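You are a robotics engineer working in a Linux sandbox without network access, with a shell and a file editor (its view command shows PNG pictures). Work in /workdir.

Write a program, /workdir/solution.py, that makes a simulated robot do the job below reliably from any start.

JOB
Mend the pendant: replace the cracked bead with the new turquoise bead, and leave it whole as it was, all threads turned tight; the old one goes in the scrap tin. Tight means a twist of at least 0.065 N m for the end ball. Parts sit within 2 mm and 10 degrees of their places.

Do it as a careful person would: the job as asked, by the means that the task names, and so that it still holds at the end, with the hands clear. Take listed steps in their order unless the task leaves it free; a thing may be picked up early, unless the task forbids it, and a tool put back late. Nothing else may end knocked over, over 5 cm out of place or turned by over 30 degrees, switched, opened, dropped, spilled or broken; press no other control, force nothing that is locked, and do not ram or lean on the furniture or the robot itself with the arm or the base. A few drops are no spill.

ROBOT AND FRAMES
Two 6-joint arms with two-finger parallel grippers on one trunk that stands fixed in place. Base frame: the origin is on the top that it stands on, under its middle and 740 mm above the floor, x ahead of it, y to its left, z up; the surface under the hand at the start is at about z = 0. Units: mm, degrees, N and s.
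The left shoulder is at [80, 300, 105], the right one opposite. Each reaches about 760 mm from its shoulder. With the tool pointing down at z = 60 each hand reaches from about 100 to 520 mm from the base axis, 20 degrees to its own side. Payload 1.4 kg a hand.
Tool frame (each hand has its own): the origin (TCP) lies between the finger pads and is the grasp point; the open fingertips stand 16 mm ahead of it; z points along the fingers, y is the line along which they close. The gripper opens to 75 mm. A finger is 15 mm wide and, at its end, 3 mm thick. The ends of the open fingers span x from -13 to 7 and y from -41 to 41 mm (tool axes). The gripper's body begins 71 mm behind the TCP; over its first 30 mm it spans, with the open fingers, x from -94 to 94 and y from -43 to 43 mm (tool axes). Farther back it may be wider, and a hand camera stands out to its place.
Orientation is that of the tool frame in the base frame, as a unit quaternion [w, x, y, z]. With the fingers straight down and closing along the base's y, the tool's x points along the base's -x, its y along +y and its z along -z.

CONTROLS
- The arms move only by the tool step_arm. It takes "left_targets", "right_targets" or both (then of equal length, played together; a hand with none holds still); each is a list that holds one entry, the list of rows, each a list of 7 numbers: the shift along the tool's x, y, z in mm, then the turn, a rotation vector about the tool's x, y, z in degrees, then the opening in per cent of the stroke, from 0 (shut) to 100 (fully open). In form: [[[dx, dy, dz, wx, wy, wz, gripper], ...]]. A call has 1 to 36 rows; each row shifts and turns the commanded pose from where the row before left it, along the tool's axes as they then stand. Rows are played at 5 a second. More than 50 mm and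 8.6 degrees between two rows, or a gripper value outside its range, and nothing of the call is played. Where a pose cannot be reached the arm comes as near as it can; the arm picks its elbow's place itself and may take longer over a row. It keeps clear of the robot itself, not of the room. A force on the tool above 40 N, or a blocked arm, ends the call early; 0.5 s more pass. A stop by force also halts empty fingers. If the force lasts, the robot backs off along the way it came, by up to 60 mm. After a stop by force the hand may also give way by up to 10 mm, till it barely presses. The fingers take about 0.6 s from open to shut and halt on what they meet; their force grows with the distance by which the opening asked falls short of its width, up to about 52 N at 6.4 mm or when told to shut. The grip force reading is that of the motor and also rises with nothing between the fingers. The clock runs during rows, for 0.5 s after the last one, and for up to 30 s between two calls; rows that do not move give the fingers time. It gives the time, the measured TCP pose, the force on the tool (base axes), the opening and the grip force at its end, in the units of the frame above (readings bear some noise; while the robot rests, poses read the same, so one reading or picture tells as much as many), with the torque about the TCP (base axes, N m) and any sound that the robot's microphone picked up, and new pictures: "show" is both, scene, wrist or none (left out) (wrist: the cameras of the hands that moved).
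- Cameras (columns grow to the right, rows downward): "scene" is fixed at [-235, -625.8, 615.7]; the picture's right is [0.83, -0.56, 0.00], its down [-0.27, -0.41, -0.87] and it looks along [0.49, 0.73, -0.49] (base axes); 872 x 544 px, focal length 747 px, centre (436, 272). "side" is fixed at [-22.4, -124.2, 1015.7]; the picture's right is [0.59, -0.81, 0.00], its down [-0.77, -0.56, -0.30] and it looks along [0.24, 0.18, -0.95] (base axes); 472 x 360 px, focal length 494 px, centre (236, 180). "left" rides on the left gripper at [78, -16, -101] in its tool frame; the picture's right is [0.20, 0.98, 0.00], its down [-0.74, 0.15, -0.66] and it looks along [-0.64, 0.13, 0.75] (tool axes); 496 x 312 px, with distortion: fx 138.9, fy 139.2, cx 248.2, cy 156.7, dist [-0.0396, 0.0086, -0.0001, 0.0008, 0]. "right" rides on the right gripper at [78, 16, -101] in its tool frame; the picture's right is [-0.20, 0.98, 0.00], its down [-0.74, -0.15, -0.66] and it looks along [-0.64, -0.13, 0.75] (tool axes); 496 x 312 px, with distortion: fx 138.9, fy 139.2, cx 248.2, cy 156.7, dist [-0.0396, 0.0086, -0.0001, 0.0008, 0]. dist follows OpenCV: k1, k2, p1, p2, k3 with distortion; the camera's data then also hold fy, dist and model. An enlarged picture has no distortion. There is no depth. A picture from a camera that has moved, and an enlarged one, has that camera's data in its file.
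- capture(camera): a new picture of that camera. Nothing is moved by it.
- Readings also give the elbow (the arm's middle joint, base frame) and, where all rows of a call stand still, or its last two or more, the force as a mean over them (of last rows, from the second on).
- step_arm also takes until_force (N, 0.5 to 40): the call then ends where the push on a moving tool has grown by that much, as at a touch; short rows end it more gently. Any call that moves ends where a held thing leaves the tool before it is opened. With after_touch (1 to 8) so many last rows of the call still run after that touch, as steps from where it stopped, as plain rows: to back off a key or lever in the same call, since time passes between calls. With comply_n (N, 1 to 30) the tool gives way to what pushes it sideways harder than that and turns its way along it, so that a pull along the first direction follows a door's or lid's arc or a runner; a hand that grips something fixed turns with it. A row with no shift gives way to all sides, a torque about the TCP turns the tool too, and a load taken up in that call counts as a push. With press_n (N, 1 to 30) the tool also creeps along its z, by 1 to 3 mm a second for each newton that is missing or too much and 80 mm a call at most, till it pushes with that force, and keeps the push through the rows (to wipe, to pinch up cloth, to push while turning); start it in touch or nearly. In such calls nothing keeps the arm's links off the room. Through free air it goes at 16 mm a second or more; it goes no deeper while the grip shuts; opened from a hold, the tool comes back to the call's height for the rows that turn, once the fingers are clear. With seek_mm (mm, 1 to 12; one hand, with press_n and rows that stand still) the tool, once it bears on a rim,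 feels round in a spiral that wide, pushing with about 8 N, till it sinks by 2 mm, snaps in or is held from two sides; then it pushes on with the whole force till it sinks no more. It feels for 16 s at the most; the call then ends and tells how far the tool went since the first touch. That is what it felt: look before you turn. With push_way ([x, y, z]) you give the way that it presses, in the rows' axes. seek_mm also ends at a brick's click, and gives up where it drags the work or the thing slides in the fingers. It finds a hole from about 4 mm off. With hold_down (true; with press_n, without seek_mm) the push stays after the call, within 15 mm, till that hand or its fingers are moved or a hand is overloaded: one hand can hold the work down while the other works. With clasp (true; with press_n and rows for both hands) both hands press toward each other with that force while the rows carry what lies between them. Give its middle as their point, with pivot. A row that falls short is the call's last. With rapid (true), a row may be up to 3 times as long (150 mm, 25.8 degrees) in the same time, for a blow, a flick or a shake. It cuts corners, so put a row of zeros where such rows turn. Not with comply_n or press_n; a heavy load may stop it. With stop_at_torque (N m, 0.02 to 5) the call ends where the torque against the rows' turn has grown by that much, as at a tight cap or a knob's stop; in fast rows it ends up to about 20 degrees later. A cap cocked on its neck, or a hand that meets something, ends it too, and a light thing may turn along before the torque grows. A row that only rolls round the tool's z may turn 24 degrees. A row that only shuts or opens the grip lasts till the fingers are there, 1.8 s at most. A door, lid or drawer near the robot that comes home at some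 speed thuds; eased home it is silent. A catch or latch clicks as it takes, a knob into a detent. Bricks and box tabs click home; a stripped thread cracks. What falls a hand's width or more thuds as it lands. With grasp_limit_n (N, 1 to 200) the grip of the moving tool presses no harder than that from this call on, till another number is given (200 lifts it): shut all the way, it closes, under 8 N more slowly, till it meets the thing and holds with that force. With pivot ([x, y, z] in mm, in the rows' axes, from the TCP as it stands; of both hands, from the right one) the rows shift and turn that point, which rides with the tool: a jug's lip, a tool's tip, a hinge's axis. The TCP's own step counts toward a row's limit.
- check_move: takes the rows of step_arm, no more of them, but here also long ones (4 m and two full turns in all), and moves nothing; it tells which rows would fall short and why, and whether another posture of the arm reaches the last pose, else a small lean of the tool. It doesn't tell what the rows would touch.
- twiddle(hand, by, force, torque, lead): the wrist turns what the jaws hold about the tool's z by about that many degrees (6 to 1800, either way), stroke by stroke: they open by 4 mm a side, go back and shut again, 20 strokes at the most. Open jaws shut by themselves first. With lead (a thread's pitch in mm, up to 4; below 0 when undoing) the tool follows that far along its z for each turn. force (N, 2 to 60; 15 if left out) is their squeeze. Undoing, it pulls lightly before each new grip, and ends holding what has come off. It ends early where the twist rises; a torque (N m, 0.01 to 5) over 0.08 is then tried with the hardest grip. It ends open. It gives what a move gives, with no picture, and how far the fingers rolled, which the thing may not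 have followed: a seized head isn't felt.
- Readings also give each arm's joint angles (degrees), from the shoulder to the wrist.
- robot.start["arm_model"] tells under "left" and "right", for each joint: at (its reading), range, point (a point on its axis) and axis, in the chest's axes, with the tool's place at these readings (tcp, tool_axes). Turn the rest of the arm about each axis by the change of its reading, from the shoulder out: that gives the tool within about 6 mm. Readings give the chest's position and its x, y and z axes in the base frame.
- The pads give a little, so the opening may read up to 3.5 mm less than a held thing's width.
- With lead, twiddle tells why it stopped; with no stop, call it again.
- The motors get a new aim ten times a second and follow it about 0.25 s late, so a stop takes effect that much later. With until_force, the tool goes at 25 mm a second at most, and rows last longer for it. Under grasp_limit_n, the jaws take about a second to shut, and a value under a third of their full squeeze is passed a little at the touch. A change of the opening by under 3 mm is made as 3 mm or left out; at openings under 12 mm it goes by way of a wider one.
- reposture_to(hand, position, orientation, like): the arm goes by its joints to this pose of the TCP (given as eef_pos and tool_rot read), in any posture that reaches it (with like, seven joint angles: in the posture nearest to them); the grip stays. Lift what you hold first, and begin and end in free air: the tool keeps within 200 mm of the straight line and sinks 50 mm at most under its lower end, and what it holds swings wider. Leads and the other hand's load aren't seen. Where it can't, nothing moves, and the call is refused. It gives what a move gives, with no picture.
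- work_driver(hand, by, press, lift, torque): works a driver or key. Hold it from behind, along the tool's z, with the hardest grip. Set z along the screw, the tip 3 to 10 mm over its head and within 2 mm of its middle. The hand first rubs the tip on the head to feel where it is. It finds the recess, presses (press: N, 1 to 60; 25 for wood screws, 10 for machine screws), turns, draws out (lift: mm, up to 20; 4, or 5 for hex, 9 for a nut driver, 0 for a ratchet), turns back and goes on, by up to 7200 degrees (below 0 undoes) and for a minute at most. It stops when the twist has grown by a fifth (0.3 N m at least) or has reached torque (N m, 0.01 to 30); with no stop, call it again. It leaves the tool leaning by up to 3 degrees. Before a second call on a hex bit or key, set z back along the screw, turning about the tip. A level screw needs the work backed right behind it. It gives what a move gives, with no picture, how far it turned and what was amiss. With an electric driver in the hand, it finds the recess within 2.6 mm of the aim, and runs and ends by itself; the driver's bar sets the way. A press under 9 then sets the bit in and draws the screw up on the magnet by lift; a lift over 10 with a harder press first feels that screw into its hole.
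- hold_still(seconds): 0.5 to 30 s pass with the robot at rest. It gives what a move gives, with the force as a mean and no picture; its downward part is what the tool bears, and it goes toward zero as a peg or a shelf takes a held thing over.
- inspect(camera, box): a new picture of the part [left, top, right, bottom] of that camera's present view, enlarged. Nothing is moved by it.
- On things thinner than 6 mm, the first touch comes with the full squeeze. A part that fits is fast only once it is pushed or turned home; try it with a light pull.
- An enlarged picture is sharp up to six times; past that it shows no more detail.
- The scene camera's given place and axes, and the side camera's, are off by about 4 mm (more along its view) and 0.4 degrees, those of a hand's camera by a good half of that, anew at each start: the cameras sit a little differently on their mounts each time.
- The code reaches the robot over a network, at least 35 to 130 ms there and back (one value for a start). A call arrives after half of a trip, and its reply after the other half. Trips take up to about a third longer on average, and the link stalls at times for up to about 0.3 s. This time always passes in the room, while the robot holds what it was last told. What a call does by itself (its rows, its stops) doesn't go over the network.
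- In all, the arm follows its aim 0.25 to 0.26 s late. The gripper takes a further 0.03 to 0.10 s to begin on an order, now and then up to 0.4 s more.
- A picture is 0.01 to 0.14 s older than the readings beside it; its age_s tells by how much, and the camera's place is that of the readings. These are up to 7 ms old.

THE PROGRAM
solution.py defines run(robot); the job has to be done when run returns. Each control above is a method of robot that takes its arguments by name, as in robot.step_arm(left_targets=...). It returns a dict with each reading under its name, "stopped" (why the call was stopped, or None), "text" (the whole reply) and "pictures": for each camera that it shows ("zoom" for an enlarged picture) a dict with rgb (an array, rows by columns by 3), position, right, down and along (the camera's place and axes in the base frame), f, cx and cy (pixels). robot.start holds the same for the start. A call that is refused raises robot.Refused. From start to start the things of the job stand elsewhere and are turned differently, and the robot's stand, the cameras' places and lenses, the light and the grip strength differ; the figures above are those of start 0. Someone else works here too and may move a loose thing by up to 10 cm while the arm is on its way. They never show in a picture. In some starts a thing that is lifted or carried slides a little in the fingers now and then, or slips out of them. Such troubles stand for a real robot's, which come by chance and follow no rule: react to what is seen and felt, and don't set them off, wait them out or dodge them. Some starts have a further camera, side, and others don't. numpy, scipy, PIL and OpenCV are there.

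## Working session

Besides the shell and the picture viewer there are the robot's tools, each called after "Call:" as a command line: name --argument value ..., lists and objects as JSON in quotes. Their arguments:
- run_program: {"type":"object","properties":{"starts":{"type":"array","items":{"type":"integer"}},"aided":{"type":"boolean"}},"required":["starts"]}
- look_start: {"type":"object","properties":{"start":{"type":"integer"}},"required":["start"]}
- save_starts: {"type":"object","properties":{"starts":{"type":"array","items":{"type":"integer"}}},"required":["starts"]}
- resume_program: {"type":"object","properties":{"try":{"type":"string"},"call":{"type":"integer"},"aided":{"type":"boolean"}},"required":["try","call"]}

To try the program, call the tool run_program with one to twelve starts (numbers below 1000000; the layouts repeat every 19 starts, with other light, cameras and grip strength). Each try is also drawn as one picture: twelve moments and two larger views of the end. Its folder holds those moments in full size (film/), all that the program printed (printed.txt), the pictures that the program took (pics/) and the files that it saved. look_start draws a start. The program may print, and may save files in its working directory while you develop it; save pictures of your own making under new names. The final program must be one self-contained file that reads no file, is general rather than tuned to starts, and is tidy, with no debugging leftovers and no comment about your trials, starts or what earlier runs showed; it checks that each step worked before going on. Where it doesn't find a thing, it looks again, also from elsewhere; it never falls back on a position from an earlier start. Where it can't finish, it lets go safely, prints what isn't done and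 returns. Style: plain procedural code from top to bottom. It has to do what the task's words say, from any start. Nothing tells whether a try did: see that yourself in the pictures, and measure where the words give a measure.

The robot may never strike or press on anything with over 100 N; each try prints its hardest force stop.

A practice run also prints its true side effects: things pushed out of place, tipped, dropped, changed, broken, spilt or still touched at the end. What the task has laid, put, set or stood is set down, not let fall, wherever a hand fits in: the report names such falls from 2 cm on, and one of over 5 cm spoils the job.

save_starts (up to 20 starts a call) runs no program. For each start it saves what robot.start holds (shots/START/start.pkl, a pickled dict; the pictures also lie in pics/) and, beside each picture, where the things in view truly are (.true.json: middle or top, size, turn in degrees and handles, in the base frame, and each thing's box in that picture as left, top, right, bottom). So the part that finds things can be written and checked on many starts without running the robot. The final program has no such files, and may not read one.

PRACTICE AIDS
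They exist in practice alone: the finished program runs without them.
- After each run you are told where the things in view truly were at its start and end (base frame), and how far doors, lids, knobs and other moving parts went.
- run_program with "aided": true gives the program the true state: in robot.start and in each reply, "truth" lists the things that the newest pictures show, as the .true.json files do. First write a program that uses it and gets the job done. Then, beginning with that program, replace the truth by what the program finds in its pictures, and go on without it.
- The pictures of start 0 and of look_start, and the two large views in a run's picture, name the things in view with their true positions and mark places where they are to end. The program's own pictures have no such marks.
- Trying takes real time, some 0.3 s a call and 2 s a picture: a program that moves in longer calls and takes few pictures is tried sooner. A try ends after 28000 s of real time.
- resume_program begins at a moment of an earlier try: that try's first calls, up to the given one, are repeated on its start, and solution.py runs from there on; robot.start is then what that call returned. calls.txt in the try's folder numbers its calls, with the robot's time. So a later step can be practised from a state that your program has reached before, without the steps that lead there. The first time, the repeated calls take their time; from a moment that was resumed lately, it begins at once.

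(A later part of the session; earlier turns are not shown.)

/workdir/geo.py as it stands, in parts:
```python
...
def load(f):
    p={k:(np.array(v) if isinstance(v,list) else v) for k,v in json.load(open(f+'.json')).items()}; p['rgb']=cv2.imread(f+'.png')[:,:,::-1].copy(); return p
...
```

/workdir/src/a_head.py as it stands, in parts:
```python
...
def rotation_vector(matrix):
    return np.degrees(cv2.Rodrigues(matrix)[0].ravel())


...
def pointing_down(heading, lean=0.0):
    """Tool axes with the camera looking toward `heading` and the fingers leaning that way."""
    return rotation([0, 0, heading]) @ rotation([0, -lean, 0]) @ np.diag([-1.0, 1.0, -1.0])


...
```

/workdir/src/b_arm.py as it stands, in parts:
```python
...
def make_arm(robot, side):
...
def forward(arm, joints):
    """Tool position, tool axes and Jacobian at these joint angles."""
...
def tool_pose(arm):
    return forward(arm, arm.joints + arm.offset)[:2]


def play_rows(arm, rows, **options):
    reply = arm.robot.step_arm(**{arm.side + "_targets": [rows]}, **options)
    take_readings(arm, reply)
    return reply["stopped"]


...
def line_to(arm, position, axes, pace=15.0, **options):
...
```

```bash
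cd /workdir && cat dev.py vis.py vis2.py kin.py geo.py mont.py last.sh
```

```text
import numpy as np, cv2, pickle
from scipy.spatial.transform import Rotation as Rot
np.set_printoptions(precision=2,suppress=True,linewidth=200)
BASE={'left':np.array([60.,300,0]),'right':np.array([60.,-300,0])}
def quat(q): return Rot.from_quat([q[1],q[2],q[3],q[0]]).as_matrix()
def down(yaw,tilt=0): return Rot.from_euler('ZY',[yaw,-tilt],degrees=True).as_matrix()@np.diag([-1.,1,-1])
def azim(h,p): return np.degrees(np.arctan2(p[1]-BASE[h][1],p[0]-BASE[h][0]))
def proj(c,p):
    d=np.array(p,float)-c['position']
    return np.array([c['cx']+c['f']*d@c['right']/(d@c['along']), c['cy']+c['f']*d@c['down']/(d@c['along'])])
G={'left':100,'right':100}
class S: last=None; robot=None; log=[]; n=0
def init(robot): S.robot=robot; S.last=robot.start; G.update({h:robot.start[h+'_finger_gap']/.75 if robot.start[h+'_grip_force']<2 else 0 for h in G}); G.update({h:min(100,G[h]) for h in G})
def pose(h): return np.array(S.last[h+'_eef_pos']),quat(S.last[h+'_tool_rot'])
def call(name,**k):
    r=getattr(S.robot,name)(**k); S.n+=1
    if 'time' in r: S.last=r
    S.log.append((name,k,r)); return r
def show(h,tag=''):
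    r=S.last; print(S.n,tag,r['time'],r[h+'_eef_pos'],r[h+'_joint angles'],'F',r[h+'_ft_force'],'T',r[h+'_torque'],'gap',r[h+'_finger_gap'],r[h+'_grip_force'],r['stopped'] or '')
def rows_to(h,p,R,step=25,turn=6):
    p0,R0=pose(h); w=Rot.from_matrix(R0.T@R).as_rotvec()
    n=int(max(1,np.ceil(np.linalg.norm(p-p0)/step),np.ceil(np.degrees(np.linalg.norm(w))/turn)))
    out=[]
    for i in range(n):
        Ri=R0@Rot.from_rotvec(w*i/n).as_matrix()
        out.append([*map(float,Ri.T@(p-p0)/n),*map(float,np.degrees(w)/n),G[h]])
    return out
def move(h,p,R,it=1,tol=.6,step=25,**k):
    p=np.array(p,float)
    for i in range(it):
        if i and np.linalg.norm(pose(h)[0]-p)<tol: break
        rows=rows_to(h,p,R,step)
        for j in range(0,len(rows),36): r=call('step_arm',**{h+'_targets':[rows[j:j+36]]},**k)
def grip(h,g,**k):
    G[h]=g; return call('step_arm',**{h+'_targets':[[[0,0,0,0,0,0,g]]*2]},**k)
def zoom(cam,u,z=6):
    W,H={'scene':(872,544),'side':(472,360)}.get(cam,(496,312))
    w,h=W/z,H/z
    l=int(np.clip(u[0]-w/2,0,W-w));t=int(np.clip(u[1]-h/2,0,H-h))
    return call('inspect',camera=cam,box=[l,t,int(l+w),int(t+h)])['pictures']['zoom']
def truth(r=None): return {t['name']:t for t in (r or S.robot.start)['truth'] if 'centre' in t}
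def save(): pickle.dump(S.log,open('log.pkl','wb'))
import numpy as np, cv2
from scipy.optimize import least_squares
from scipy.ndimage import map_coordinates, gaussian_filter1d
def unit(v): return v/np.linalg.norm(v,axis=-1,keepdims=True)
def cproj(pic,P):
    P=np.asarray(P,float); return np.stack([pic['cx']+pic['f']*P[...,0]/P[...,2],pic['cy']+pic['f']*P[...,1]/P[...,2]],-1)
def cray(pic,uv):
    uv=np.asarray(uv,float); return unit(np.stack([(uv[...,0]-pic['cx'])/pic['f'],(uv[...,1]-pic['cy'])/pic['f'],np.ones(uv.shape[:-1])],-1))
def cam_axes(pic): return np.array([pic['right'],pic['down'],pic['along']]).T
def to_cam(pic,p): return (np.asarray(p,float)-pic['position'])@cam_axes(pic)
def rim(c,r,n=120):
    d=np.linalg.norm(c); u=c/d; e1=unit(np.cross([0,1.,0],u)); e2=np.cross(u,e1)
    a=np.arange(n)*2*np.pi/n
    return c-u*r*r/d+r*np.sqrt(1-r*r/d/d)*(np.cos(a)[:,None]*e1+np.sin(a)[:,None]*e2)
def sample(img,uv):
    return cv2.remap(img,(uv[...,0]-.5).astype(np.float32),(uv[...,1]-.5).astype(np.float32),cv2.INTER_LINEAR,borderMode=cv2.BORDER_REPLICATE)
def edges(pic,uv,nrm,reach):
    img=pic.setdefault('soft',cv2.GaussianBlur(pic['rgb'].astype(np.float32),(0,0),.7))
    t=np.arange(-reach,reach+.01,.25); tan=np.stack([-nrm[:,1],nrm[:,0]],-1)
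    prof=sum(sample(img,uv[:,None]+t[None,:,None]*nrm[:,None]+k*tan[:,None]) for k in (-1.5,0,1.5))/3
    g=np.linalg.norm(gaussian_filter1d(prof,2.5,axis=1,order=1,mode='nearest'),axis=2)*4
    i=np.argmax(g*np.exp(-.5*(t/reach/.8)**2),1).clip(1,len(t)-2); k=np.arange(len(i))
    a,b,c=g[k,i-1],g[k,i],g[k,i+1]
    s=t[i]+.25*np.clip((a-c)/(2*np.minimum(a-2*b+c,-1e-6)),-1,1)
    return uv+s[:,None]*nrm,b
def stack_edges(pic,top,axis,parts,reach):
    out=[]; H,W=pic['rgb'].shape[:2]
    for k,(z,r,lo,hi) in enumerate(parts):
        c=top+axis*z; P=rim(c,r); h=(P-c)@axis
        ok=(h>lo+.7)&(h<hi-.7); v=unit(P)
        for j,(z2,r2,_,_) in enumerate(parts):
            c2=top+axis*z2
            if j!=k and np.linalg.norm(c2)<np.linalg.norm(c): ok&=np.linalg.norm(np.cross(v,c2),axis=1)>r2+.6
        if 'hand' in pic: ok&=~behind_fingers(pic,P)
        uv=cproj(pic,P); ok&=(uv>reach+2).all(1)&(uv<[W-reach-2,H-reach-2]).all(1)
        if ok.sum()==0: out.append((np.zeros((0,2)),np.zeros(0))); continue
        out.append(edges(pic,uv[ok],unit(uv[ok]-cproj(pic,c)),reach))
    return out
def draw(pic,top,axis,parts,E=None,s=2):
    im=cv2.resize(pic['rgb'],None,fx=s,fy=s,interpolation=cv2.INTER_CUBIC)
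    for z,r,lo,hi in parts:
        for u in cproj(pic,rim(top+axis*z,r,40)): cv2.circle(im,(int(u[0]*s),int(u[1]*s)),1,(0,0,255),-1)
    for uv,w in E or []:
        for u in uv: im[int(u[1]*s),int(u[0]*s)]=(255,0,0)
    return im

def behind_fingers(pic,P):
    cp,cR,gap=pic['hand']
    Q=cp+(P@cR.T)[:,None]*np.linspace(.5,1.03,90)[None,:,None]
    y=np.abs(Q[...,1])-gap/2
    return ((Q[...,2]<17.5)&(Q[...,0]<8.5)&(y>-.8)&(y<4.5+.3*(16-Q[...,2]))).any(1)
BALL=(125.7,7.0,-5.7,9);AMBER=(112,9.35,-8,8);BIG=(94.5,11.4,-9.5,9.5);SPACER=(79,7.0,-6,6);ONYX=(65.6,8.7,-7.5,7.5)
def hsv(pic):
    h=cv2.cvtColor(cv2.GaussianBlur(pic['rgb'],(0,0),1).astype(np.float32)/255,cv2.COLOR_RGB2HSV); return h[...,0],h[...,1],h[...,2]
def amber_mask(pic):
    h,s,v=hsv(pic); return (h>14)&(h<48)&(s>.68)&(v>.15)
def green_mask(pic):
    h,s,v=hsv(pic); return (h>110)&(h<190)&(s>.2)&(v>.1)
def tensor(pic):
    if 'J' not in pic:
        img=cv2.GaussianBlur(pic['rgb'].astype(np.float32),(0,0),1.5)
        gx=cv2.Sobel(img,-1,1,0)/8;gy=cv2.Sobel(img,-1,0,1)/8
        a=(gx*gx-gy*gy).sum(2);b=2*(gx*gy).sum(2); m=np.hypot(a,b)
        pic['J']=np.dstack([a,b])/(m+4)[...,None]
    return pic['J']
def blob_sphere(pic,mask,r,d0):
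    n,l,s,ce=cv2.connectedComponentsWithStats(cv2.morphologyEx(mask.astype(np.uint8),cv2.MORPH_CLOSE,np.ones((7,7))))
    k=1+np.argmax(s[1:,4]); pts=np.argwhere(l==k)[:,::-1].astype(np.float32)
    (u,v),rr=cv2.minEnclosingCircle(pts); ray=cray(pic,[u+.5,v+.5])
    return ray*r*pic['f']/(rr+.5)/ray[2]**1.5
def fit_stack(pic,o,ax,parts,reaches=(2.,1.2,.7,.4,.4),wa=.3):
    zc=np.mean([p[0] for p in parts]); ax0=ax
    for reach in reaches:
        m=o+ax*zc
        E=stack_edges(pic,o,ax,parts,max(2,reach*pic['f']/np.linalg.norm(m)))
        V=[cray(pic,e[0]) for e in E]
        def res(x):
            a=unit(ax+x[3:])
            return np.concatenate([(np.linalg.norm(np.cross(v,m+x[:3]+a*(p[0]-zc)),axis=1)-p[1])*np.minimum(e[1]/6,1) for v,e,p in zip(V,E,parts)]+[(a-ax0)*wa,[x[3:]@ax]])
        s=least_squares(res,np.zeros(6),loss='cauchy',f_scale=reach/6); x=s.x
        ax=unit(ax+x[3:]); o=m+x[:3]-ax*zc
    return o,ax,E,np.mean(np.abs(s.fun)<.12)
def cam_in_tool(h):
    s=1 if h=='right' else -1
    al=unit(np.array([-.6432,-s*.1330,.7541])); ri=unit(np.array([-s*.2026,.9793,0])); ri=unit(ri-al*(ri@al))
    return np.array([78.2,s*16.1,-100.2]),np.array([ri,np.cross(al,ri),al]).T
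def see_stack(h,parts,u=(248,135),z=4):
    pic=dict(zoom(h,u,z)); cp,cR=cam_in_tool(h); pic['hand']=(cp,cR,S.last[h+'_finger_gap'])
    a=blob_sphere(pic,amber_mask(pic),AMBER[1],150)
    ax=cam_axes(pic)[2]
    o,ax,E,q=fit_stack(pic,a-ax*112,ax,[AMBER],(1.5,.7),30)
    o,ax,E,q=fit_stack(pic,o,ax,parts)
    cv2.imwrite(f'fit{S.n:03d}.png',draw(pic,o,ax,parts,E,1)[:,:,::-1])
    return cp+cR@o,cR@ax,q
def rel(h,d,w=(0,0,0),it=3,**k):
    p,R=pose(h); move(h,p+R@np.array(d,float),R@Rot.from_rotvec(w,degrees=True).as_matrix(),it,**k)
def level(ax): return np.degrees(np.cross([0,0,1.],-ax))

def align(h,parts,zref,zt,tol=.7,n=5,lev=True):
    for i in range(n):
        o,ax,q=see_stack(h,parts,z=6); b=o+ax*zref; w=level(ax)
        if np.linalg.norm(b-[0,0,zt])<tol or i==n-1: break
        if not lev or np.linalg.norm(w)<1: w=w*0
        rel(h,b-Rot.from_rotvec(w,degrees=True).as_matrix()@[0,0,zt],w,4,tol=.4)
    print('  aligned',i,b,level(ax),round(q,2)); return o,ax
def tr(r=None):
    T=truth(r or [l[2] for l in S.log if 'truth' in l[2] and l[2].get('pictures')][-1]); print('   ',{k[:5]:(*map(int,v['centre']),int(v['yaw']),v['tilt']) for k,v in T.items() if k[:3] in ('end','amb','pen','tur','cra')})
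def roll(h,a,dz=0,step=12,**k):
    n=int(np.ceil(abs(a)/step)); return call('step_arm',**{h+'_targets':[[[0,0,dz/n,0,0,a/n,G[h]]]*n]},**k)
def extra(r): print('   ',[l for l in r['text'].split('\n') if not l.startswith(('left_','right_','chest','time','left joints','right joints'))])
import numpy as np, pickle, json, glob
from scipy.spatial.transform import Rotation as Rot
def quat(q): return Rot.from_quat([q[1],q[2],q[3],q[0]]).as_matrix()
def fk(model,q):
    p=np.array(model['tcp'],float); R=np.array(model['tool_axes'],float).T
    for j in (6,5,4,3,1,0):
        a=np.array(model['axis'][j]); a=a/np.linalg.norm(a); o=np.array(model['point'][j])
        M=Rot.from_rotvec(a*np.radians(q[j]-model['at'][j])).as_matrix()
        p=o+M@(p-o); R=M@R
    return p+[0,0,105],R
def truth(i):
    d={}
    for f in glob.glob(f'shots/{i}/pics/*.true.json'):
        for o in json.load(open(f))['things']:
            if 'centre' in o: d[o['name']]=o
    return d
def start(i): return pickle.load(open(f'shots/{i}/start.pkl','rb'))
from vis import *
from kin import truth
import json,sys
np.set_printoptions(precision=2,suppress=True,linewidth=200)
def load(f):
    p={k:(np.array(v) if isinstance(v,list) else v) for k,v in json.load(open(f+'.json')).items()}; p['rgb']=cv2.imread(f+'.png')[:,:,::-1].copy(); return p
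if __name__=='__main__':
  parts=[(125.5,7,-5.6,9),(112,9,-8,8),(94.5,11,-9.5,9.5),(79,6.5,-6,6),(65.5,8.5,-7.5,7.5)]
  ims=[]
  for st,f in ((3,'runs/002_start3/pics/001_zoom'),(3,'runs/002_start3/pics/002_zoom'),(11,'runs/002_start11/pics/001_zoom'),(11,'runs/002_start11/pics/002_zoom'),(2,'runs/004_start2/pics/010_zoom')):
    pic=load(f); c=np.array(truth(st)['end ball']['centre']); o=to_cam(pic,[c[0],c[1],0]); ax=cam_axes(pic)[2]
    hsv=cv2.cvtColor(pic['rgb'],cv2.COLOR_RGB2HSV); m=((hsv[...,0]>8)&(hsv[...,0]<25)&(hsv[...,1]>200)&(hsv[...,2]>80)).astype(np.uint8)
    n,l,s,ce=cv2.connectedComponentsWithStats(m); k=1+np.argmax(s[1:,4]); a=o+ax*112
    o=o+cray(pic,ce[k])*np.linalg.norm(a)-a
    P=list(parts); z0=pic['f']/np.linalg.norm(a)
    for reach in (2.5,1.5,.8,.5):
        E=stack_edges(pic,o,ax,P,max(2,reach*z0))
        def res(x):
            oo=o+[x[0],x[1],0]
            return np.concatenate([np.linalg.norm(np.cross(cray(pic,uv),oo+ax*(P[k][0]+x[2+k])),axis=1)-P[k][1]-x[7+k] for k,(uv,w) in enumerate(E)]+[x[2:]*.05,[x[3]*100]])
        x=least_squares(res,np.zeros(12),loss='cauchy',f_scale=.1).x
        o=o+[x[0],x[1],0]; P=[(p[0]+x[2+k],p[1]+x[7+k],p[2],p[3]) for k,p in enumerate(P)]
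    print(np.array(P)[:,:2].T.ravel(),[len(e[0]) for e in E])
    ims.append(draw(pic,o,ax,P,E,1)[:,236:636])
  cv2.imwrite('tmp/a.png',np.hstack(ims)[:,:,::-1])
import sys,glob,cv2,numpy as np,os
# usage: mont.py rundir cols width pattern-or-numbers...
d=sys.argv[1]; d=sorted(glob.glob('runs/*'))[-1] if d=='last' else (d if os.path.isdir(d) else sorted(glob.glob(f'runs/{d}*'))[-1])
cols=int(sys.argv[2]); W=int(sys.argv[3]); fs=[]
for a in sys.argv[4:]:
    if '-' in a:
        lo,hi=map(int,a.split('-'))
        for n in range(lo,hi+1): fs+=sorted(glob.glob(f'{d}/pics/{n:03d}_*.png'))
    else: fs+=sorted(glob.glob(f'{d}/pics/{int(a):03d}_*.png'))
H=int(W*312/496); ims=[]
for f in fs:
    im=cv2.imread(f); s=min(W/im.shape[1],H/im.shape[0]); im=cv2.resize(im,None,fx=s,fy=s,interpolation=cv2.INTER_AREA if s<1 else cv2.INTER_CUBIC)
    o=np.zeros((H,W,3),np.uint8); o[:im.shape[0],:im.shape[1]]=im[:H,:W]; cv2.putText(o,os.path.basename(f)[:-4],(4,16),0,.5,(0,255,255),1); ims.append(o)
while len(ims)%cols: ims.append(ims[0]*0)
cv2.imwrite('tmp/a.png',np.vstack([np.hstack(ims[k:k+cols]) for k in range(0,len(ims),cols)]))
d=$(ls -d runs/* | tail -1); cut -c1-${1:-220} $d/printed.txt
```

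View /workdir/start0/pics/000_scene.png

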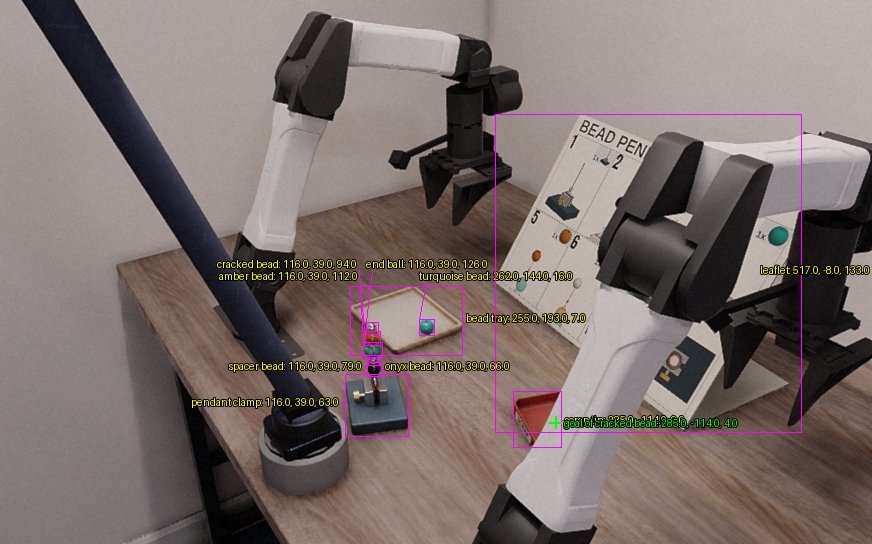

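```bash
cd /workdir && ls runs runs/009_start0 runs/008_*/ && cat cal2.py && python -c "
import pickle,cv2,numpy as np,glob
ims=[]
for f in sorted(glob.glob('runs/009_*/fing.pkl')):
    d=pickle.load(open(f,'rb'))
    row=[]
    for k in (('left',0),('left',1),('right',1)):
        g,p=d[k]; row.append(p['rgb'])
    print(f,g,p['f'],p['cx'],p['cy'],p.keys())
    ims.append(np.hstack(row))
cv2.imwrite('tmp/a.png',np.vstack(ims[:3])[:,:,::-1])
"
```

```text
runs:
002_start11
002_start3
003_start0
004_start2
005_start2
006_start2
007_start2
008_start10
008_start12
008_start2
008_start6
008_start9
009_start0
009_start1
009_start3
009_start5
009_start7
009_start8

runs/008_start10/:
calls.txt
film
film.png
fit003.png
fit005.png
fit008.png
fit010.png
fit012.png
fit014.png
fit016.png
fit018.png
fit020.png
fit022.png
fit024.png
fit026.png
fit028.png
fit030.png
fit032.png
fit034.png
fit036.png
fit038.png
fit040.png
fit042.png
fit044.png
fit046.png
obs.pkl
pics
printed.txt
solution.py

runs/008_start12/:
calls.txt
film
film.png
fit003.png
fit005.png
fit008.png
fit010.png
fit012.png
fit014.png
fit016.png
fit018.png
fit020.png
fit022.png
fit024.png
fit026.png
fit028.png
fit030.png
fit032.png
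fit034.png
fit036.png
fit038.png
fit040.png
fit042.png
fit044.png
fit046.png
obs.pkl
pics
printed.txt
solution.py

runs/008_start2/:
calls.txt
film
film.png
fit003.png
fit005.png
fit008.png
fit010.png
fit012.png
fit014.png
fit016.png
fit018.png
fit020.png
fit022.png
fit024.png
fit026.png
fit028.png
fit030.png
fit032.png
fit034.png
fit036.png
fit038.png
fit040.png
fit042.png
fit044.png
fit046.png
obs.pkl
pics
printed.txt
solution.py

runs/008_start6/:
calls.txt
film
film.png
fit003.png
fit005.png
fit008.png
fit010.png
fit012.png
fit014.png
fit016.png
fit018.png
fit020.png
fit022.png
fit024.png
fit026.png
fit028.png
fit030.png
fit032.png
fit034.png
fit036.png
fit038.png
fit040.png
fit042.png
fit044.png
fit046.png
obs.pkl
pics
printed.txt
solution.py

runs/008_start9/:
calls.txt
film
film.png
fit003.png
fit005.png
fit008.png
fit010.png
fit012.png
fit014.png
fit016.png
fit018.png
fit020.png
fit022.png
fit024.png
fit026.png
fit028.png
fit030.png
fit032.png
fit034.png
fit036.png
fit038.png
fit040.png
fit042.png
fit044.png
fit046.png
obs.pkl
pics
printed.txt
solution.py

runs/009_start0:
calls.txt
film
film.png
fing.pkl
pics
printed.txt
solution.py
from lib import *
import glob,sys
parts=[BALL,AMBER,BIG,SPACER,ONYX]
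ims=[]
for f in sorted(glob.glob('runs/008*/obs.pkl')):
    m,c,obs=pickle.load(open(f,'rb')); obs=obs[1:]; h='left' if c[1]>0 else 'right'
    cp,cR=cam_in_tool(h)
    Q=np.array([o[0] for o in obs]); sg=np.sign(np.diff(Q,axis=0,prepend=Q[:1]))
    def pred(x,k):
        p,R=fk(m,Q[k]+x[:6]-x[15:21]*sg[k]); M=rotmat(x[12:15])@cR
        return M.T@(R.T@(c*[1,1,0]+[0,0,112]+x[6:9]-p)-cp-x[9:12]),M.T@R[2]
    def res(x):
        out=[]
        for k,(q,o,ax,ql,F,pic) in enumerate(obs):
            a,z=pred(x,k); b=cR.T@(o+ax*112-cp)
            out+=[np.cross(unit(b),a)[:2]/.25,[(np.linalg.norm(a)-np.linalg.norm(b))/10],np.degrees(z-cR.T@ax)[:2]/[.3,2]]
        return np.concatenate(out+[x[:6]*.2,x[6:9]*2,x[9:12]*.8,x[12:15]*5,x[15:]*8])
    s=least_squares(res,np.zeros(21),loss='soft_l1'); r=s.fun[:-21].reshape(-1,5)*[.25,.25,10,.3,2]
    print(f,'dq',s.x[:6],'cam',s.x[9:15],'play',s.x[15:],'\n   rms',r.std(0),'mean',r.mean(0))
    RR=[]
    for k,(q,o,ax,ql,F,pic) in enumerate(obs):
        a,z=pred(s.x,k); b=cR.T@(o+ax*112-cp); a=unit(b)*np.linalg.norm(a); pic=dict(pic); pic['hand']=(cp,cR,45)
        o=a-z*112; row=[]
        E=stack_edges(pic,o,z,parts,4)
        for (uv,w),p in zip(E,parts):
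            if len(uv)<15: row+=[np.nan]*3; continue
            cc=o+z*p[0]; v=cray(pic,uv); e1=unit(np.cross([0,1.,0],cc)); e2=unit(np.cross(cc,e1))
            x=least_squares(lambda x:np.linalg.norm(np.cross(v,cc+e1*x[1]+e2*x[2]),axis=1)-p[1]-x[0],np.zeros(3),loss='cauchy',f_scale=.08).x; row+=list(x)
        RR.append(row)
        if k in (3,): ims.append(draw(pic,o,z,[],E,4)[100:1100,700:1300])
    RR=np.array(RR); print('   dr',np.nanmedian(RR,0)[::3],'sd',np.nanstd(RR,0)[::3],'dv',np.nanmedian(RR,0)[2::3])
cv2.imwrite('tmp/a.png',cv2.resize(np.hstack(ims),None,fx=.66,fy=.66,interpolation=cv2.INTER_AREA)[:,:,::-1])
runs/009_start0/fing.pkl 75.0 682.5 249.3 206.2 dict_keys(['position', 'right', 'down', 'along', 'f', 'cx', 'cy', 'age_s', 'rgb'])
runs/009_start1/fing.pkl 75.0 682.5 249.3 206.2 dict_keys(['position', 'right', 'down', 'along', 'f', 'cx', 'cy', 'age_s', 'rgb'])
runs/009_start3/fing.pkl 75.1 682.5 249.3 206.2 dict_keys(['position', 'right', 'down', 'along', 'f', 'cx', 'cy', 'age_s', 'rgb'])
runs/009_start5/fing.pkl 75.0 682.5 249.3 206.2 dict_keys(['position', 'right', 'down', 'along', 'f', 'cx', 'cy', 'age_s', 'rgb'])
runs/009_start7/fing.pkl 75.0 682.5 249.3 206.2 dict_keys(['position', 'right', 'down', 'along', 'f', 'cx', 'cy', 'age_s', 'rgb'])
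runs/009_start8/fing.pkl 74.9 682.5 249.3 206.2 dict_keys(['position', 'right', 'down', 'along', 'f', 'cx', 'cy', 'age_s', 'rgb'])
```

View /workdir/tmp/a.png

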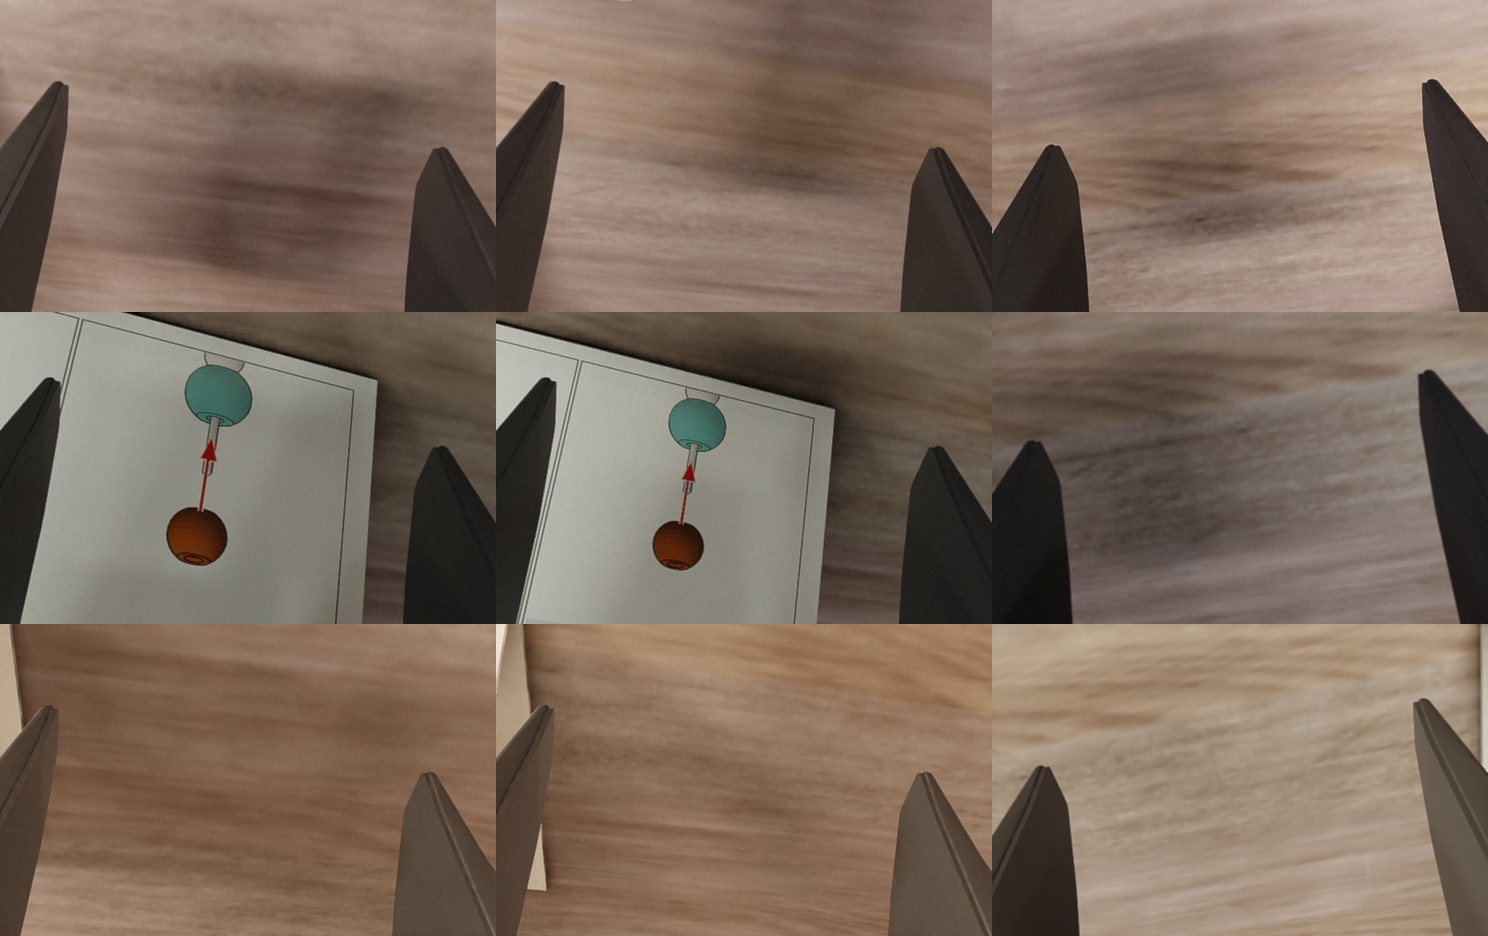

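```bash
cd /workdir && ls runs/007_start2/pics | head -80; python -c "
import cv2,numpy as np,glob
fs=sorted(glob.glob('runs/007_start2/fit*.png')); print(fs)
"; ls pics
```

```text
024_zoom.json
024_zoom.png
030_zoom.json
030_zoom.png
034_zoom.json
034_zoom.png
038_zoom.json
038_zoom.png
040_zoom.json
040_zoom.png
042_zoom.json
042_zoom.png
044_zoom.json
044_zoom.png
046_zoom.json
046_zoom.png
049_zoom.json
049_zoom.png
051_zoom.json
051_zoom.png
053_zoom.json
053_zoom.png
059_zoom.json
059_zoom.png
063_zoom.json
063_zoom.png
068_zoom.json
068_zoom.png
074_zoom.json
074_zoom.png
079_zoom.json
079_zoom.png
085_zoom.json
085_zoom.png
089_zoom.json
089_zoom.png
092_zoom.json
092_zoom.png
098_zoom.json
098_zoom.png
103_zoom.json
103_zoom.png
109_zoom.json
109_zoom.png
115_zoom.json
115_zoom.png
119_zoom.json
119_zoom.png
122_zoom.json
122_zoom.png
128_zoom.json
128_zoom.png
133_zoom.json
133_zoom.png
139_zoom.json
139_zoom.png
145_zoom.json
145_zoom.png
149_zoom.json
149_zoom.png
152_zoom.json
152_zoom.png
158_zoom.json
158_zoom.png
163_zoom.json
163_zoom.png
169_zoom.json
169_zoom.png
173_zoom.json
173_zoom.png
177_zoom.json
177_zoom.png
['runs/007_start2/fit002.png', 'runs/007_start2/fit007.png', 'runs/007_start2/fit011.png', 'runs/007_start2/fit036.png', 'runs/007_start2/fit041.png', 'runs/007_start2/fit046.png', 'runs/007_start2/fit051.png', 'runs/007_start2/fit056.png', 'runs/007_start2/fit062.png', 'runs/007_start2/fit067.png', 'runs/007_start2/fit072.png', 'runs/007_start2/fit077.png', 'runs/007_start2/fit082.png', 'runs/007_start2/fit088.png', 'runs/007_start2/fit093.png', 'runs/007_start2/fit098.png', 'runs/007_start2/fit103.png', 'runs/007_start2/fit108.png', 'runs/007_start2/fit114.png', 'runs/007_start2/fit119.png', 'runs/007_start2/fit124.png', 'runs/007_start2/fit129.png',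 'runs/007_start2/fit133.png']
```

```bash
cd /workdir && cat > exp.py <<'E'

import pickle
np.set_printoptions(precision=2,suppress=True,linewidth=200)
def run(robot):
    arm=make_arm(robot,'left')
    p,R=tool_pose(arm); p=np.array([300,250,130.]); R=pointing_down(0)
    line_to(arm,p,R)
    arm.play=np.zeros(6); arm.slack=np.zeros(6)
    aim=arm.joints.copy(); log=[]
    def step(d,n=1):
        nonlocal aim
        rows=[]
        for k in range(n):
            a,A,_=forward(arm,aim); aim=aim+d/n; b,B,_=forward(arm,aim)
            rows.append([*((b-a)@A).tolist(),*rotation_vector(A.T@B).tolist(),100])
        play_rows(arm,rows); log.append((aim.copy(),arm.joints.copy(),arm.reply['left_ft_force']))
    s=np.array([1,-1,1,-1,1,1.])
    for sg in (1,-1):
        for k in range(36): step(sg*s*.05)
        for k in range(4): step(s*0)
    for sg in (1,-1):
        for k in range(12): step(sg*s*.2)
    for sg in (1,-1,1,-1):
        for k in range(3): step(sg*s*1.5,4)
    pickle.dump(log,open('st.pkl','wb'))
E
cat src/a_head.py src/b_arm.py exp.py > solution.py
```

```text
(no output)
```

Call:
run_program --starts '[0,3]' --aided true

```text
start 0: the program ran to its end; ended at 107 s after 117 calls; force stops 0; side effects: none; picture: runs/010_start0/film.png
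truly, at the start (base frame, mm): pendant clamp middle [116.0, 39.0, 63.0], turned -113.0 degrees; onyx bead middle [116.0, 39.0, 66.0], turned -113.0 degrees; spacer bead middle [116.0, 39.0, 79.0], turned -113.0 degrees; turquoise bead middle [262.0, 144.0, 16.0], turned 157.0 degrees; amber bead middle [116.0, 39.0, 112.0], turned -113.0 degrees; end ball middle [116.0, 39.0, 126.0], turned -113.0 degrees; cracked bead middle [116.0, 39.0, 94.0], turned -113.0 degrees; scrap tin top [285.0, -114.0, 4.0], turned -109.0 degrees; bead tray middle [255.0, 193.0, 7.0], turned -90.0 degrees; scrap tin middle [285.0, -114.0, 9.0], turned -109.0 degrees; leaflet middle [517.0, -8.0, 133.0], turned -95.0 degrees
truly, at the end (base frame, mm): pendant clamp middle [116.0, 39.0, 63.0], turned -113.0 degrees; onyx bead middle [116.0, 39.0, 66.0], turned -113.0 degrees; spacer bead middle [116.0, 39.0, 79.0], turned -113.0 degrees; turquoise bead middle [262.0, 144.0, 16.0], turned 157.0 degrees; amber bead middle [116.0, 39.0, 112.0], turned -113.0 degrees; end ball middle [116.0, 39.0, 126.0], turned -113.0 degrees; cracked bead middle [116.0, 39.0, 94.0], turned -113.0 degrees; scrap tin top [285.0, -114.0, 4.0], turned -109.0 degrees; bead tray middle [255.0, 193.0, 7.0], turned -90.0 degrees; scrap tin middle [285.0, -114.0, 9.0], turned -109.0 degrees; leaflet middle [517.0, -8.0, 133.0], turned -95.0 degrees

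start 3: the program ran to its end; ended at 97 s after 117 calls; force stops 0; side effects: bead leaflet is still touched; picture: runs/010_start3/film.png
truly, at the start (base frame, mm): pendant clamp middle [173.0, -44.0, 63.0], turned -88.0 degrees; onyx bead middle [173.0, -44.0, 66.0], turned -88.0 degrees; spacer bead middle [173.0, -44.0, 79.0], turned -88.0 degrees; turquoise bead middle [188.0, 163.0, 16.0], turned -21.0 degrees; amber bead middle [173.0, -44.0, 112.0], turned -88.0 degrees; end ball middle [173.0, -44.0, 126.0], turned -88.0 degrees; cracked bead middle [173.0, -44.0, 94.0], turned -88.0 degrees; scrap tin top [200.0, -163.0, 4.0], turned -97.0 degrees; scrap tin middle [200.0, -163.0, 9.0], turned -97.0 degrees; bead tray middle [216.0, 143.0, 7.0], turned -94.0 degrees; leaflet middle [411.0, 15.0, 133.0], turned -89.0 degrees
truly, at the end (base frame, mm): pendant clamp middle [173.0, -44.0, 63.0], turned -88.0 degrees; onyx bead middle [173.0, -44.0, 66.0], turned -88.0 degrees; spacer bead middle [173.0, -44.0, 79.0], turned -88.0 degrees; turquoise bead middle [185.0, 162.0, 16.0], turned -21.0 degrees; amber bead middle [173.0, -44.0, 112.0], turned -88.0 degrees; end ball middle [173.0, -44.0, 126.0], turned -88.0 degrees; cracked bead middle [173.0, -44.0, 94.0], turned -88.0 degrees; scrap tin top [200.0, -163.0, 4.0], turned -97.0 degrees; bead tray middle [213.0, 142.0, 7.0], turned -94.0 degrees; scrap tin middle [200.0, -163.0, 9.0], turned -97.0 degrees; leaflet middle [390.0, -27.0, 133.0], turned -85.0 degrees
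```

```bash
cd /workdir && python -c "
import pickle,numpy as np,cv2
np.set_printoptions(precision=2,suppress=True,linewidth=200)
L=pickle.load(open('runs/010_start0/st.pkl','rb'))
A=np.array([l[0] for l in L]);Q=np.array([l[1] for l in L]);s=np.array([1,-1,1,-1,1,1.])
A=(A-A[0])*s;Q=(Q-Q[0])*s
im=np.full((900,1500,3),255,np.uint8)
for j in range(6):
    ox,oy=(j%3)*500,(j//3)*450
    f=lambda k,v:(int(ox+10+k*4.6),int(oy+420-v*150))
    for k in range(103):
        cv2.line(im,f(k,A[k,j]),f(k+1,A[k+1,j]),(200,200,200)); cv2.circle(im,f(k,Q[k,j]),2,(0,0,255),-1)
cv2.imwrite('tmp/a.png',im)
print((A-Q)[80:])
"
```

```text
[[ 0.18 -0.96 -0.6  -0.17 -0.17 -0.36]
 [ 0.3  -0.75 -0.4   0.02 -0.05 -0.15]
 [ 0.28 -0.57 -0.22  0.27 -0.04 -0.09]
 [ 0.08 -0.38 -0.03  0.34 -0.04 -0.15]
 [ 0.32 -0.36 -0.25  0.05  0.24  0.14]
 [ 0.09 -0.15 -0.07  0.18 -0.16  0.07]
 [ 0.29  0.05  0.13  0.38  0.04  0.27]
 [ 0.33 -0.03  0.08  0.33  0.26  0.42]
 [ 0.18 -0.26 -0.08  0.13 -0.05  0.34]
 [ 0.4  -0.05  0.11  0.32  0.21  0.55]
 [ 0.14 -0.24 -0.14  0.14 -0.05 -0.05]
 [ 0.34 -0.04  0.06  0.34  0.15  0.15]
 [ 0.14 -0.24 -0.14  0.14 -0.05 -0.05]
 [ 0.1  -0.36 -0.24  0.06 -0.16 -0.16]
 [-0.16 -0.55 -0.43 -0.15 -0.37 -0.35]
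 [-0.11 -0.75 -0.62 -0.34 -0.27 -0.54]
 [-0.13 -0.95 -0.85 -0.46 -0.53 -0.65]
 [-0.04 -0.93 -0.82 -0.19 -0.46 -0.42]
 [-0.11 -0.97 -0.83 -0.24 -0.65 -0.55]
 [-0.19 -1.17 -1.03 -0.45 -0.85 -0.68]
 [ 0.04 -0.93 -0.93 -0.39 -0.54 -0.16]
 [-0.11 -1.16 -1.   -0.49 -0.45 -0.27]
 [-0.21 -0.82 -0.66 -0.27 -0.55 -0.48]
 [-0.23 -0.85 -0.64 -0.24 -0.63 -0.66]
 [ 0.09 -0.15 -0.06  0.17  0.04  0.08]
 [ 0.16 -0.18 -0.02  0.25  0.15  0.24]
 [ 0.17 -0.38 -0.12  0.29  0.25  0.03]
 [-0.42 -0.9  -0.92 -0.34 -0.85 -0.86]
 [-0.14 -1.06 -1.11 -0.45 -0.56 -0.45]
 [-0.01 -1.35 -1.34 -0.76 -0.55 -0.66]
 [ 0.29 -0.07 -0.01  0.25  0.13 -0.04]
 [ 0.25 -0.28 -0.19  0.03  0.17 -0.04]
 [ 0.1   0.22  0.39  0.65  0.13  0.01]
 [-0.41 -1.06 -1.03 -0.46 -0.83 -0.96]
 [-0.24 -1.17 -1.12 -0.63 -0.75 -0.65]
 [-0.41 -1.07 -0.93 -0.41 -0.96 -0.85]]
```

View /workdir/tmp/a.png

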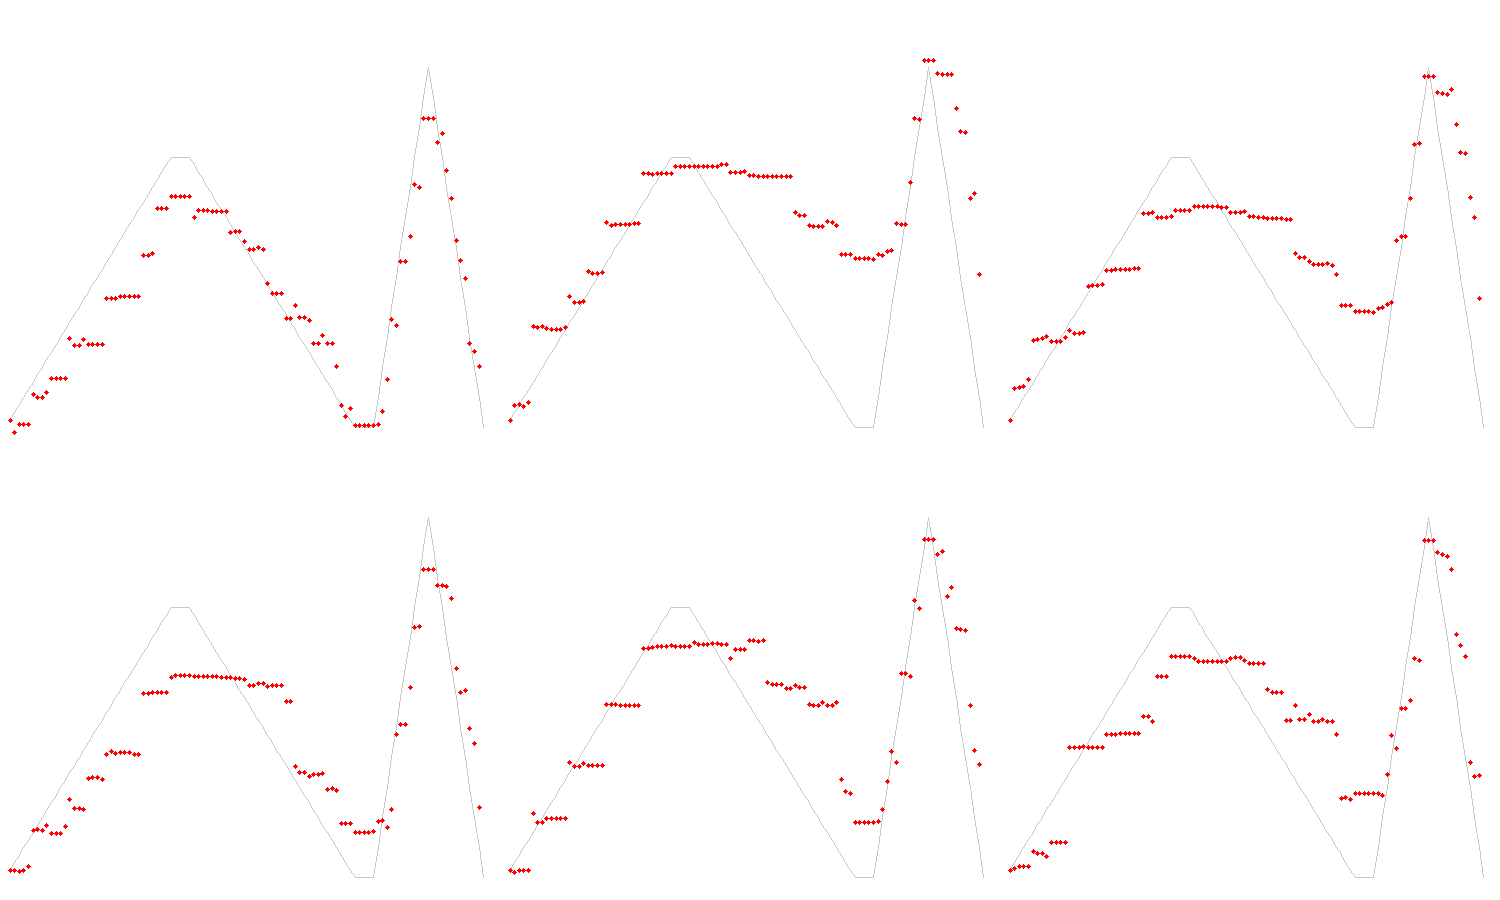

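```bash
cd /workdir && cat > exp.py <<'E'

import pickle
np.set_printoptions(precision=2,suppress=True,linewidth=200)
def run(robot):
    arm=make_arm(robot,'left')
    p,R=tool_pose(arm); p=np.array([280,260,130.]); R=pointing_down(0)
    line_to(arm,p,R)
    aim=arm.joints.copy(); rng=np.random.default_rng(1)
    def go(path):
        nonlocal aim
        rows=[]
        for t in path:
            a,A,_=forward(arm,aim); aim=t; b,B,_=forward(arm,aim)
            rows.append([*((b-a)@A).tolist(),*rotation_vector(A.T@B).tolist(),100])
        play_rows(arm,rows)
    q0=aim.copy(); s=np.array([1,-1,1,-1,1,1.]); J=forward(arm,q0)[2]
    vz=np.linalg.solve(J,[0,0,1,0,0,0]); print('vz',vz)
    for name,prof in (('1.5/1',[s*1.5]*2+[s*0]),('2/2',[s*2]*2+[s,s*0]),('2/4',[s*2]*2+[s*k for k in (1.5,1,.5,0)]),('1.3/1w',[s*1.3]*2+[s*0]*3),
                      ('dith',[s*k for k in (1.2,1.2,-1,-1,.8,.8,-.6,-.6,.45,.45,-.3,-.3,0)]),('z10/1',[vz*10]*2+[vz*0]),('z12/3',[vz*k for k in (12,12,8,4,0)]),('z12/8',[vz*k for k in (12,12,*np.linspace(12,0,9)[1:])])):
        E=[]
        for k in range(12):
            t=q0+rng.uniform(-.2,.2,6)*(name[0]!='z' or np.array([0,1,1,1,0,0])); go([t+d for d in prof]); E.append(arm.joints-t)
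        E=np.array(E[1:]); print(name,'mean',E.mean(0),'sd',E.std(0),'xyz',(E@J[:3].T).std(0))
E
cat src/a_head.py src/b_arm.py exp.py > solution.py
```

```text
(no output)
```

Call:
run_program --starts '[0,19]' --aided true

```text
start 0: the program ran to its end; ended at 181 s after 97 calls; force stops 0; side effects: none; picture: runs/011_start0/film.png
truly, at the start (base frame, mm): pendant clamp middle [116.0, 39.0, 63.0], turned -113.0 degrees; onyx bead middle [116.0, 39.0, 66.0], turned -113.0 degrees; spacer bead middle [116.0, 39.0, 79.0], turned -113.0 degrees; turquoise bead middle [262.0, 144.0, 16.0], turned 157.0 degrees; amber bead middle [116.0, 39.0, 112.0], turned -113.0 degrees; end ball middle [116.0, 39.0, 126.0], turned -113.0 degrees; cracked bead middle [116.0, 39.0, 94.0], turned -113.0 degrees; scrap tin top [285.0, -114.0, 4.0], turned -109.0 degrees; bead tray middle [255.0, 193.0, 7.0], turned -90.0 degrees; scrap tin middle [285.0, -114.0, 9.0], turned -109.0 degrees; leaflet middle [517.0, -8.0, 133.0], turned -95.0 degrees
truly, at the end (base frame, mm): pendant clamp middle [116.0, 39.0, 63.0], turned -113.0 degrees; onyx bead middle [116.0, 39.0, 66.0], turned -113.0 degrees; spacer bead middle [116.0, 39.0, 79.0], turned -113.0 degrees; turquoise bead middle [262.0, 144.0, 16.0], turned 157.0 degrees; amber bead middle [116.0, 39.0, 112.0], turned -113.0 degrees; end ball middle [116.0, 39.0, 126.0], turned -113.0 degrees; cracked bead middle [116.0, 39.0, 94.0], turned -113.0 degrees; scrap tin top [285.0, -114.0, 4.0], turned -109.0 degrees; bead tray middle [255.0, 193.0, 7.0], turned -90.0 degrees; scrap tin middle [285.0, -114.0, 9.0], turned -109.0 degrees; leaflet middle [517.0, -8.0, 133.0], turned -95.0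 degrees
vz [-0.    0.   -0.23  0.23  0.   -0.  ]
1.5/1 mean [ 0.21 -1.01  1.18  0.12  0.58  0.48] sd [0.1  0.14 0.15 0.12 0.09 0.13] xyz [0.43 0.34 0.47]
2/2 mean [ 0.29 -0.94  1.12  0.02  0.78  0.4 ] sd [0.1  0.14 0.18 0.12 0.17 0.16] xyz [0.41 0.23 0.47]
2/4 mean [ 0.29 -1.2   1.37 -0.05  0.8   0.49] sd [0.11 0.18 0.17 0.14 0.15 0.19] xyz [0.45 0.42 0.49]
1.3/1w mean [ 0.27 -1.22  1.43  0.02  0.7   0.45] sd [0.14 0.16 0.12 0.14 0.08 0.13] xyz [0.51 0.53 0.49]
dith mean [ 0.05 -0.7   0.88  0.31  0.42  0.14] sd [0.12 0.1  0.15 0.11 0.1  0.14] xyz [0.36 0.5  0.41]
z10/1 mean [-0.12 -0.64  0.25  0.65  0.44 -0.07] sd [0.06 0.07 0.23 0.13 0.02 0.05] xyz [0.48 0.29 0.8 ]
z12/3 mean [-0.12 -0.73  0.47  0.55  0.44 -0.01] sd [0.05 0.1  0.13 0.1  0.02 0.01] xyz [0.4  0.21 0.52]
z12/8 mean [-0.15 -0.72  0.5   0.6   0.43 -0.06] sd [0.05 0.11 0.12 0.09 0.01 0.04] xyz [0.43 0.24 0.61]

start 19: the program ran to its end; ended at 175 s after 97 calls; force stops 0; side effects: none; picture: runs/011_start19/film.png
truly, at the start (base frame, mm): pendant clamp middle [116.0, 39.0, 63.0], turned -113.0 degrees; onyx bead middle [116.0, 39.0, 66.0], turned -113.0 degrees; spacer bead middle [116.0, 39.0, 79.0], turned -113.0 degrees; turquoise bead middle [262.0, 144.0, 16.0], turned 157.0 degrees; amber bead middle [116.0, 39.0, 112.0], turned -113.0 degrees; end ball middle [116.0, 39.0, 126.0], turned -113.0 degrees; cracked bead middle [116.0, 39.0, 94.0], turned -113.0 degrees; scrap tin top [285.0, -114.0, 4.0], turned -109.0 degrees; bead tray middle [255.0, 193.0, 7.0], turned -90.0 degrees; scrap tin middle [285.0, -114.0, 9.0], turned -109.0 degrees; leaflet middle [517.0, -8.0, 133.0], turned -95.0 degrees
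truly, at the end (base frame, mm): pendant clamp middle [116.0, 39.0, 63.0], turned -113.0 degrees; onyx bead middle [116.0, 39.0, 66.0], turned -113.0 degrees; spacer bead middle [116.0, 39.0, 79.0], turned -113.0 degrees; turquoise bead middle [262.0, 144.0, 16.0], turned 157.0 degrees; amber bead middle [116.0, 39.0, 112.0], turned -113.0 degrees; end ball middle [116.0, 39.0, 126.0], turned -113.0 degrees; cracked bead middle [116.0, 39.0, 94.0], turned -113.0 degrees; scrap tin top [285.0, -114.0, 4.0], turned -109.0 degrees; bead tray middle [255.0, 193.0, 7.0], turned -90.0 degrees; scrap tin middle [285.0, -114.0, 9.0], turned -109.0 degrees; leaflet middle [517.0, -8.0, 133.0], turned -95.0 degrees
vz [ 0.    0.   -0.23  0.23 -0.    0.  ]
1.5/1 mean [ 0.53 -0.83  0.75  0.12  0.49  0.9 ] sd [0.09 0.15 0.17 0.17 0.13 0.08] xyz [0.33 0.49 0.52]
2/2 mean [ 0.71 -0.75  0.67  0.12  0.69  1.09] sd [0.1  0.13 0.14 0.09 0.11 0.07] xyz [0.46 0.25 0.31]
2/4 mean [ 0.99 -0.79  0.71  0.13  0.87  1.43] sd [0.16 0.17 0.17 0.16 0.11 0.19] xyz [0.38 0.58 0.35]
1.3/1w mean [ 1.09 -0.87  0.76  0.21  0.61  1.36] sd [0.14 0.15 0.14 0.13 0.12 0.15] xyz [0.34 0.53 0.44]
dith mean [ 0.75 -0.57  0.44  0.34  0.33  1.02] sd [0.15 0.09 0.13 0.08 0.09 0.11] xyz [0.53 0.47 0.42]
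z10/1 mean [ 0.65 -0.63  0.18  0.57  0.34  0.85] sd [0.1  0.06 0.11 0.11 0.05 0.07] xyz [0.51 0.3  0.46]
z12/3 mean [ 0.54 -0.7   0.16  0.57  0.38  0.74] sd [0.06 0.1  0.16 0.14 0.03 0.04] xyz [0.49 0.25 0.76]
z12/8 mean [ 0.41 -0.59  0.19  0.61  0.39  0.73] sd [0.09 0.13 0.1  0.08 0.03 0.04] xyz [0.28 0.4  0.57]
```

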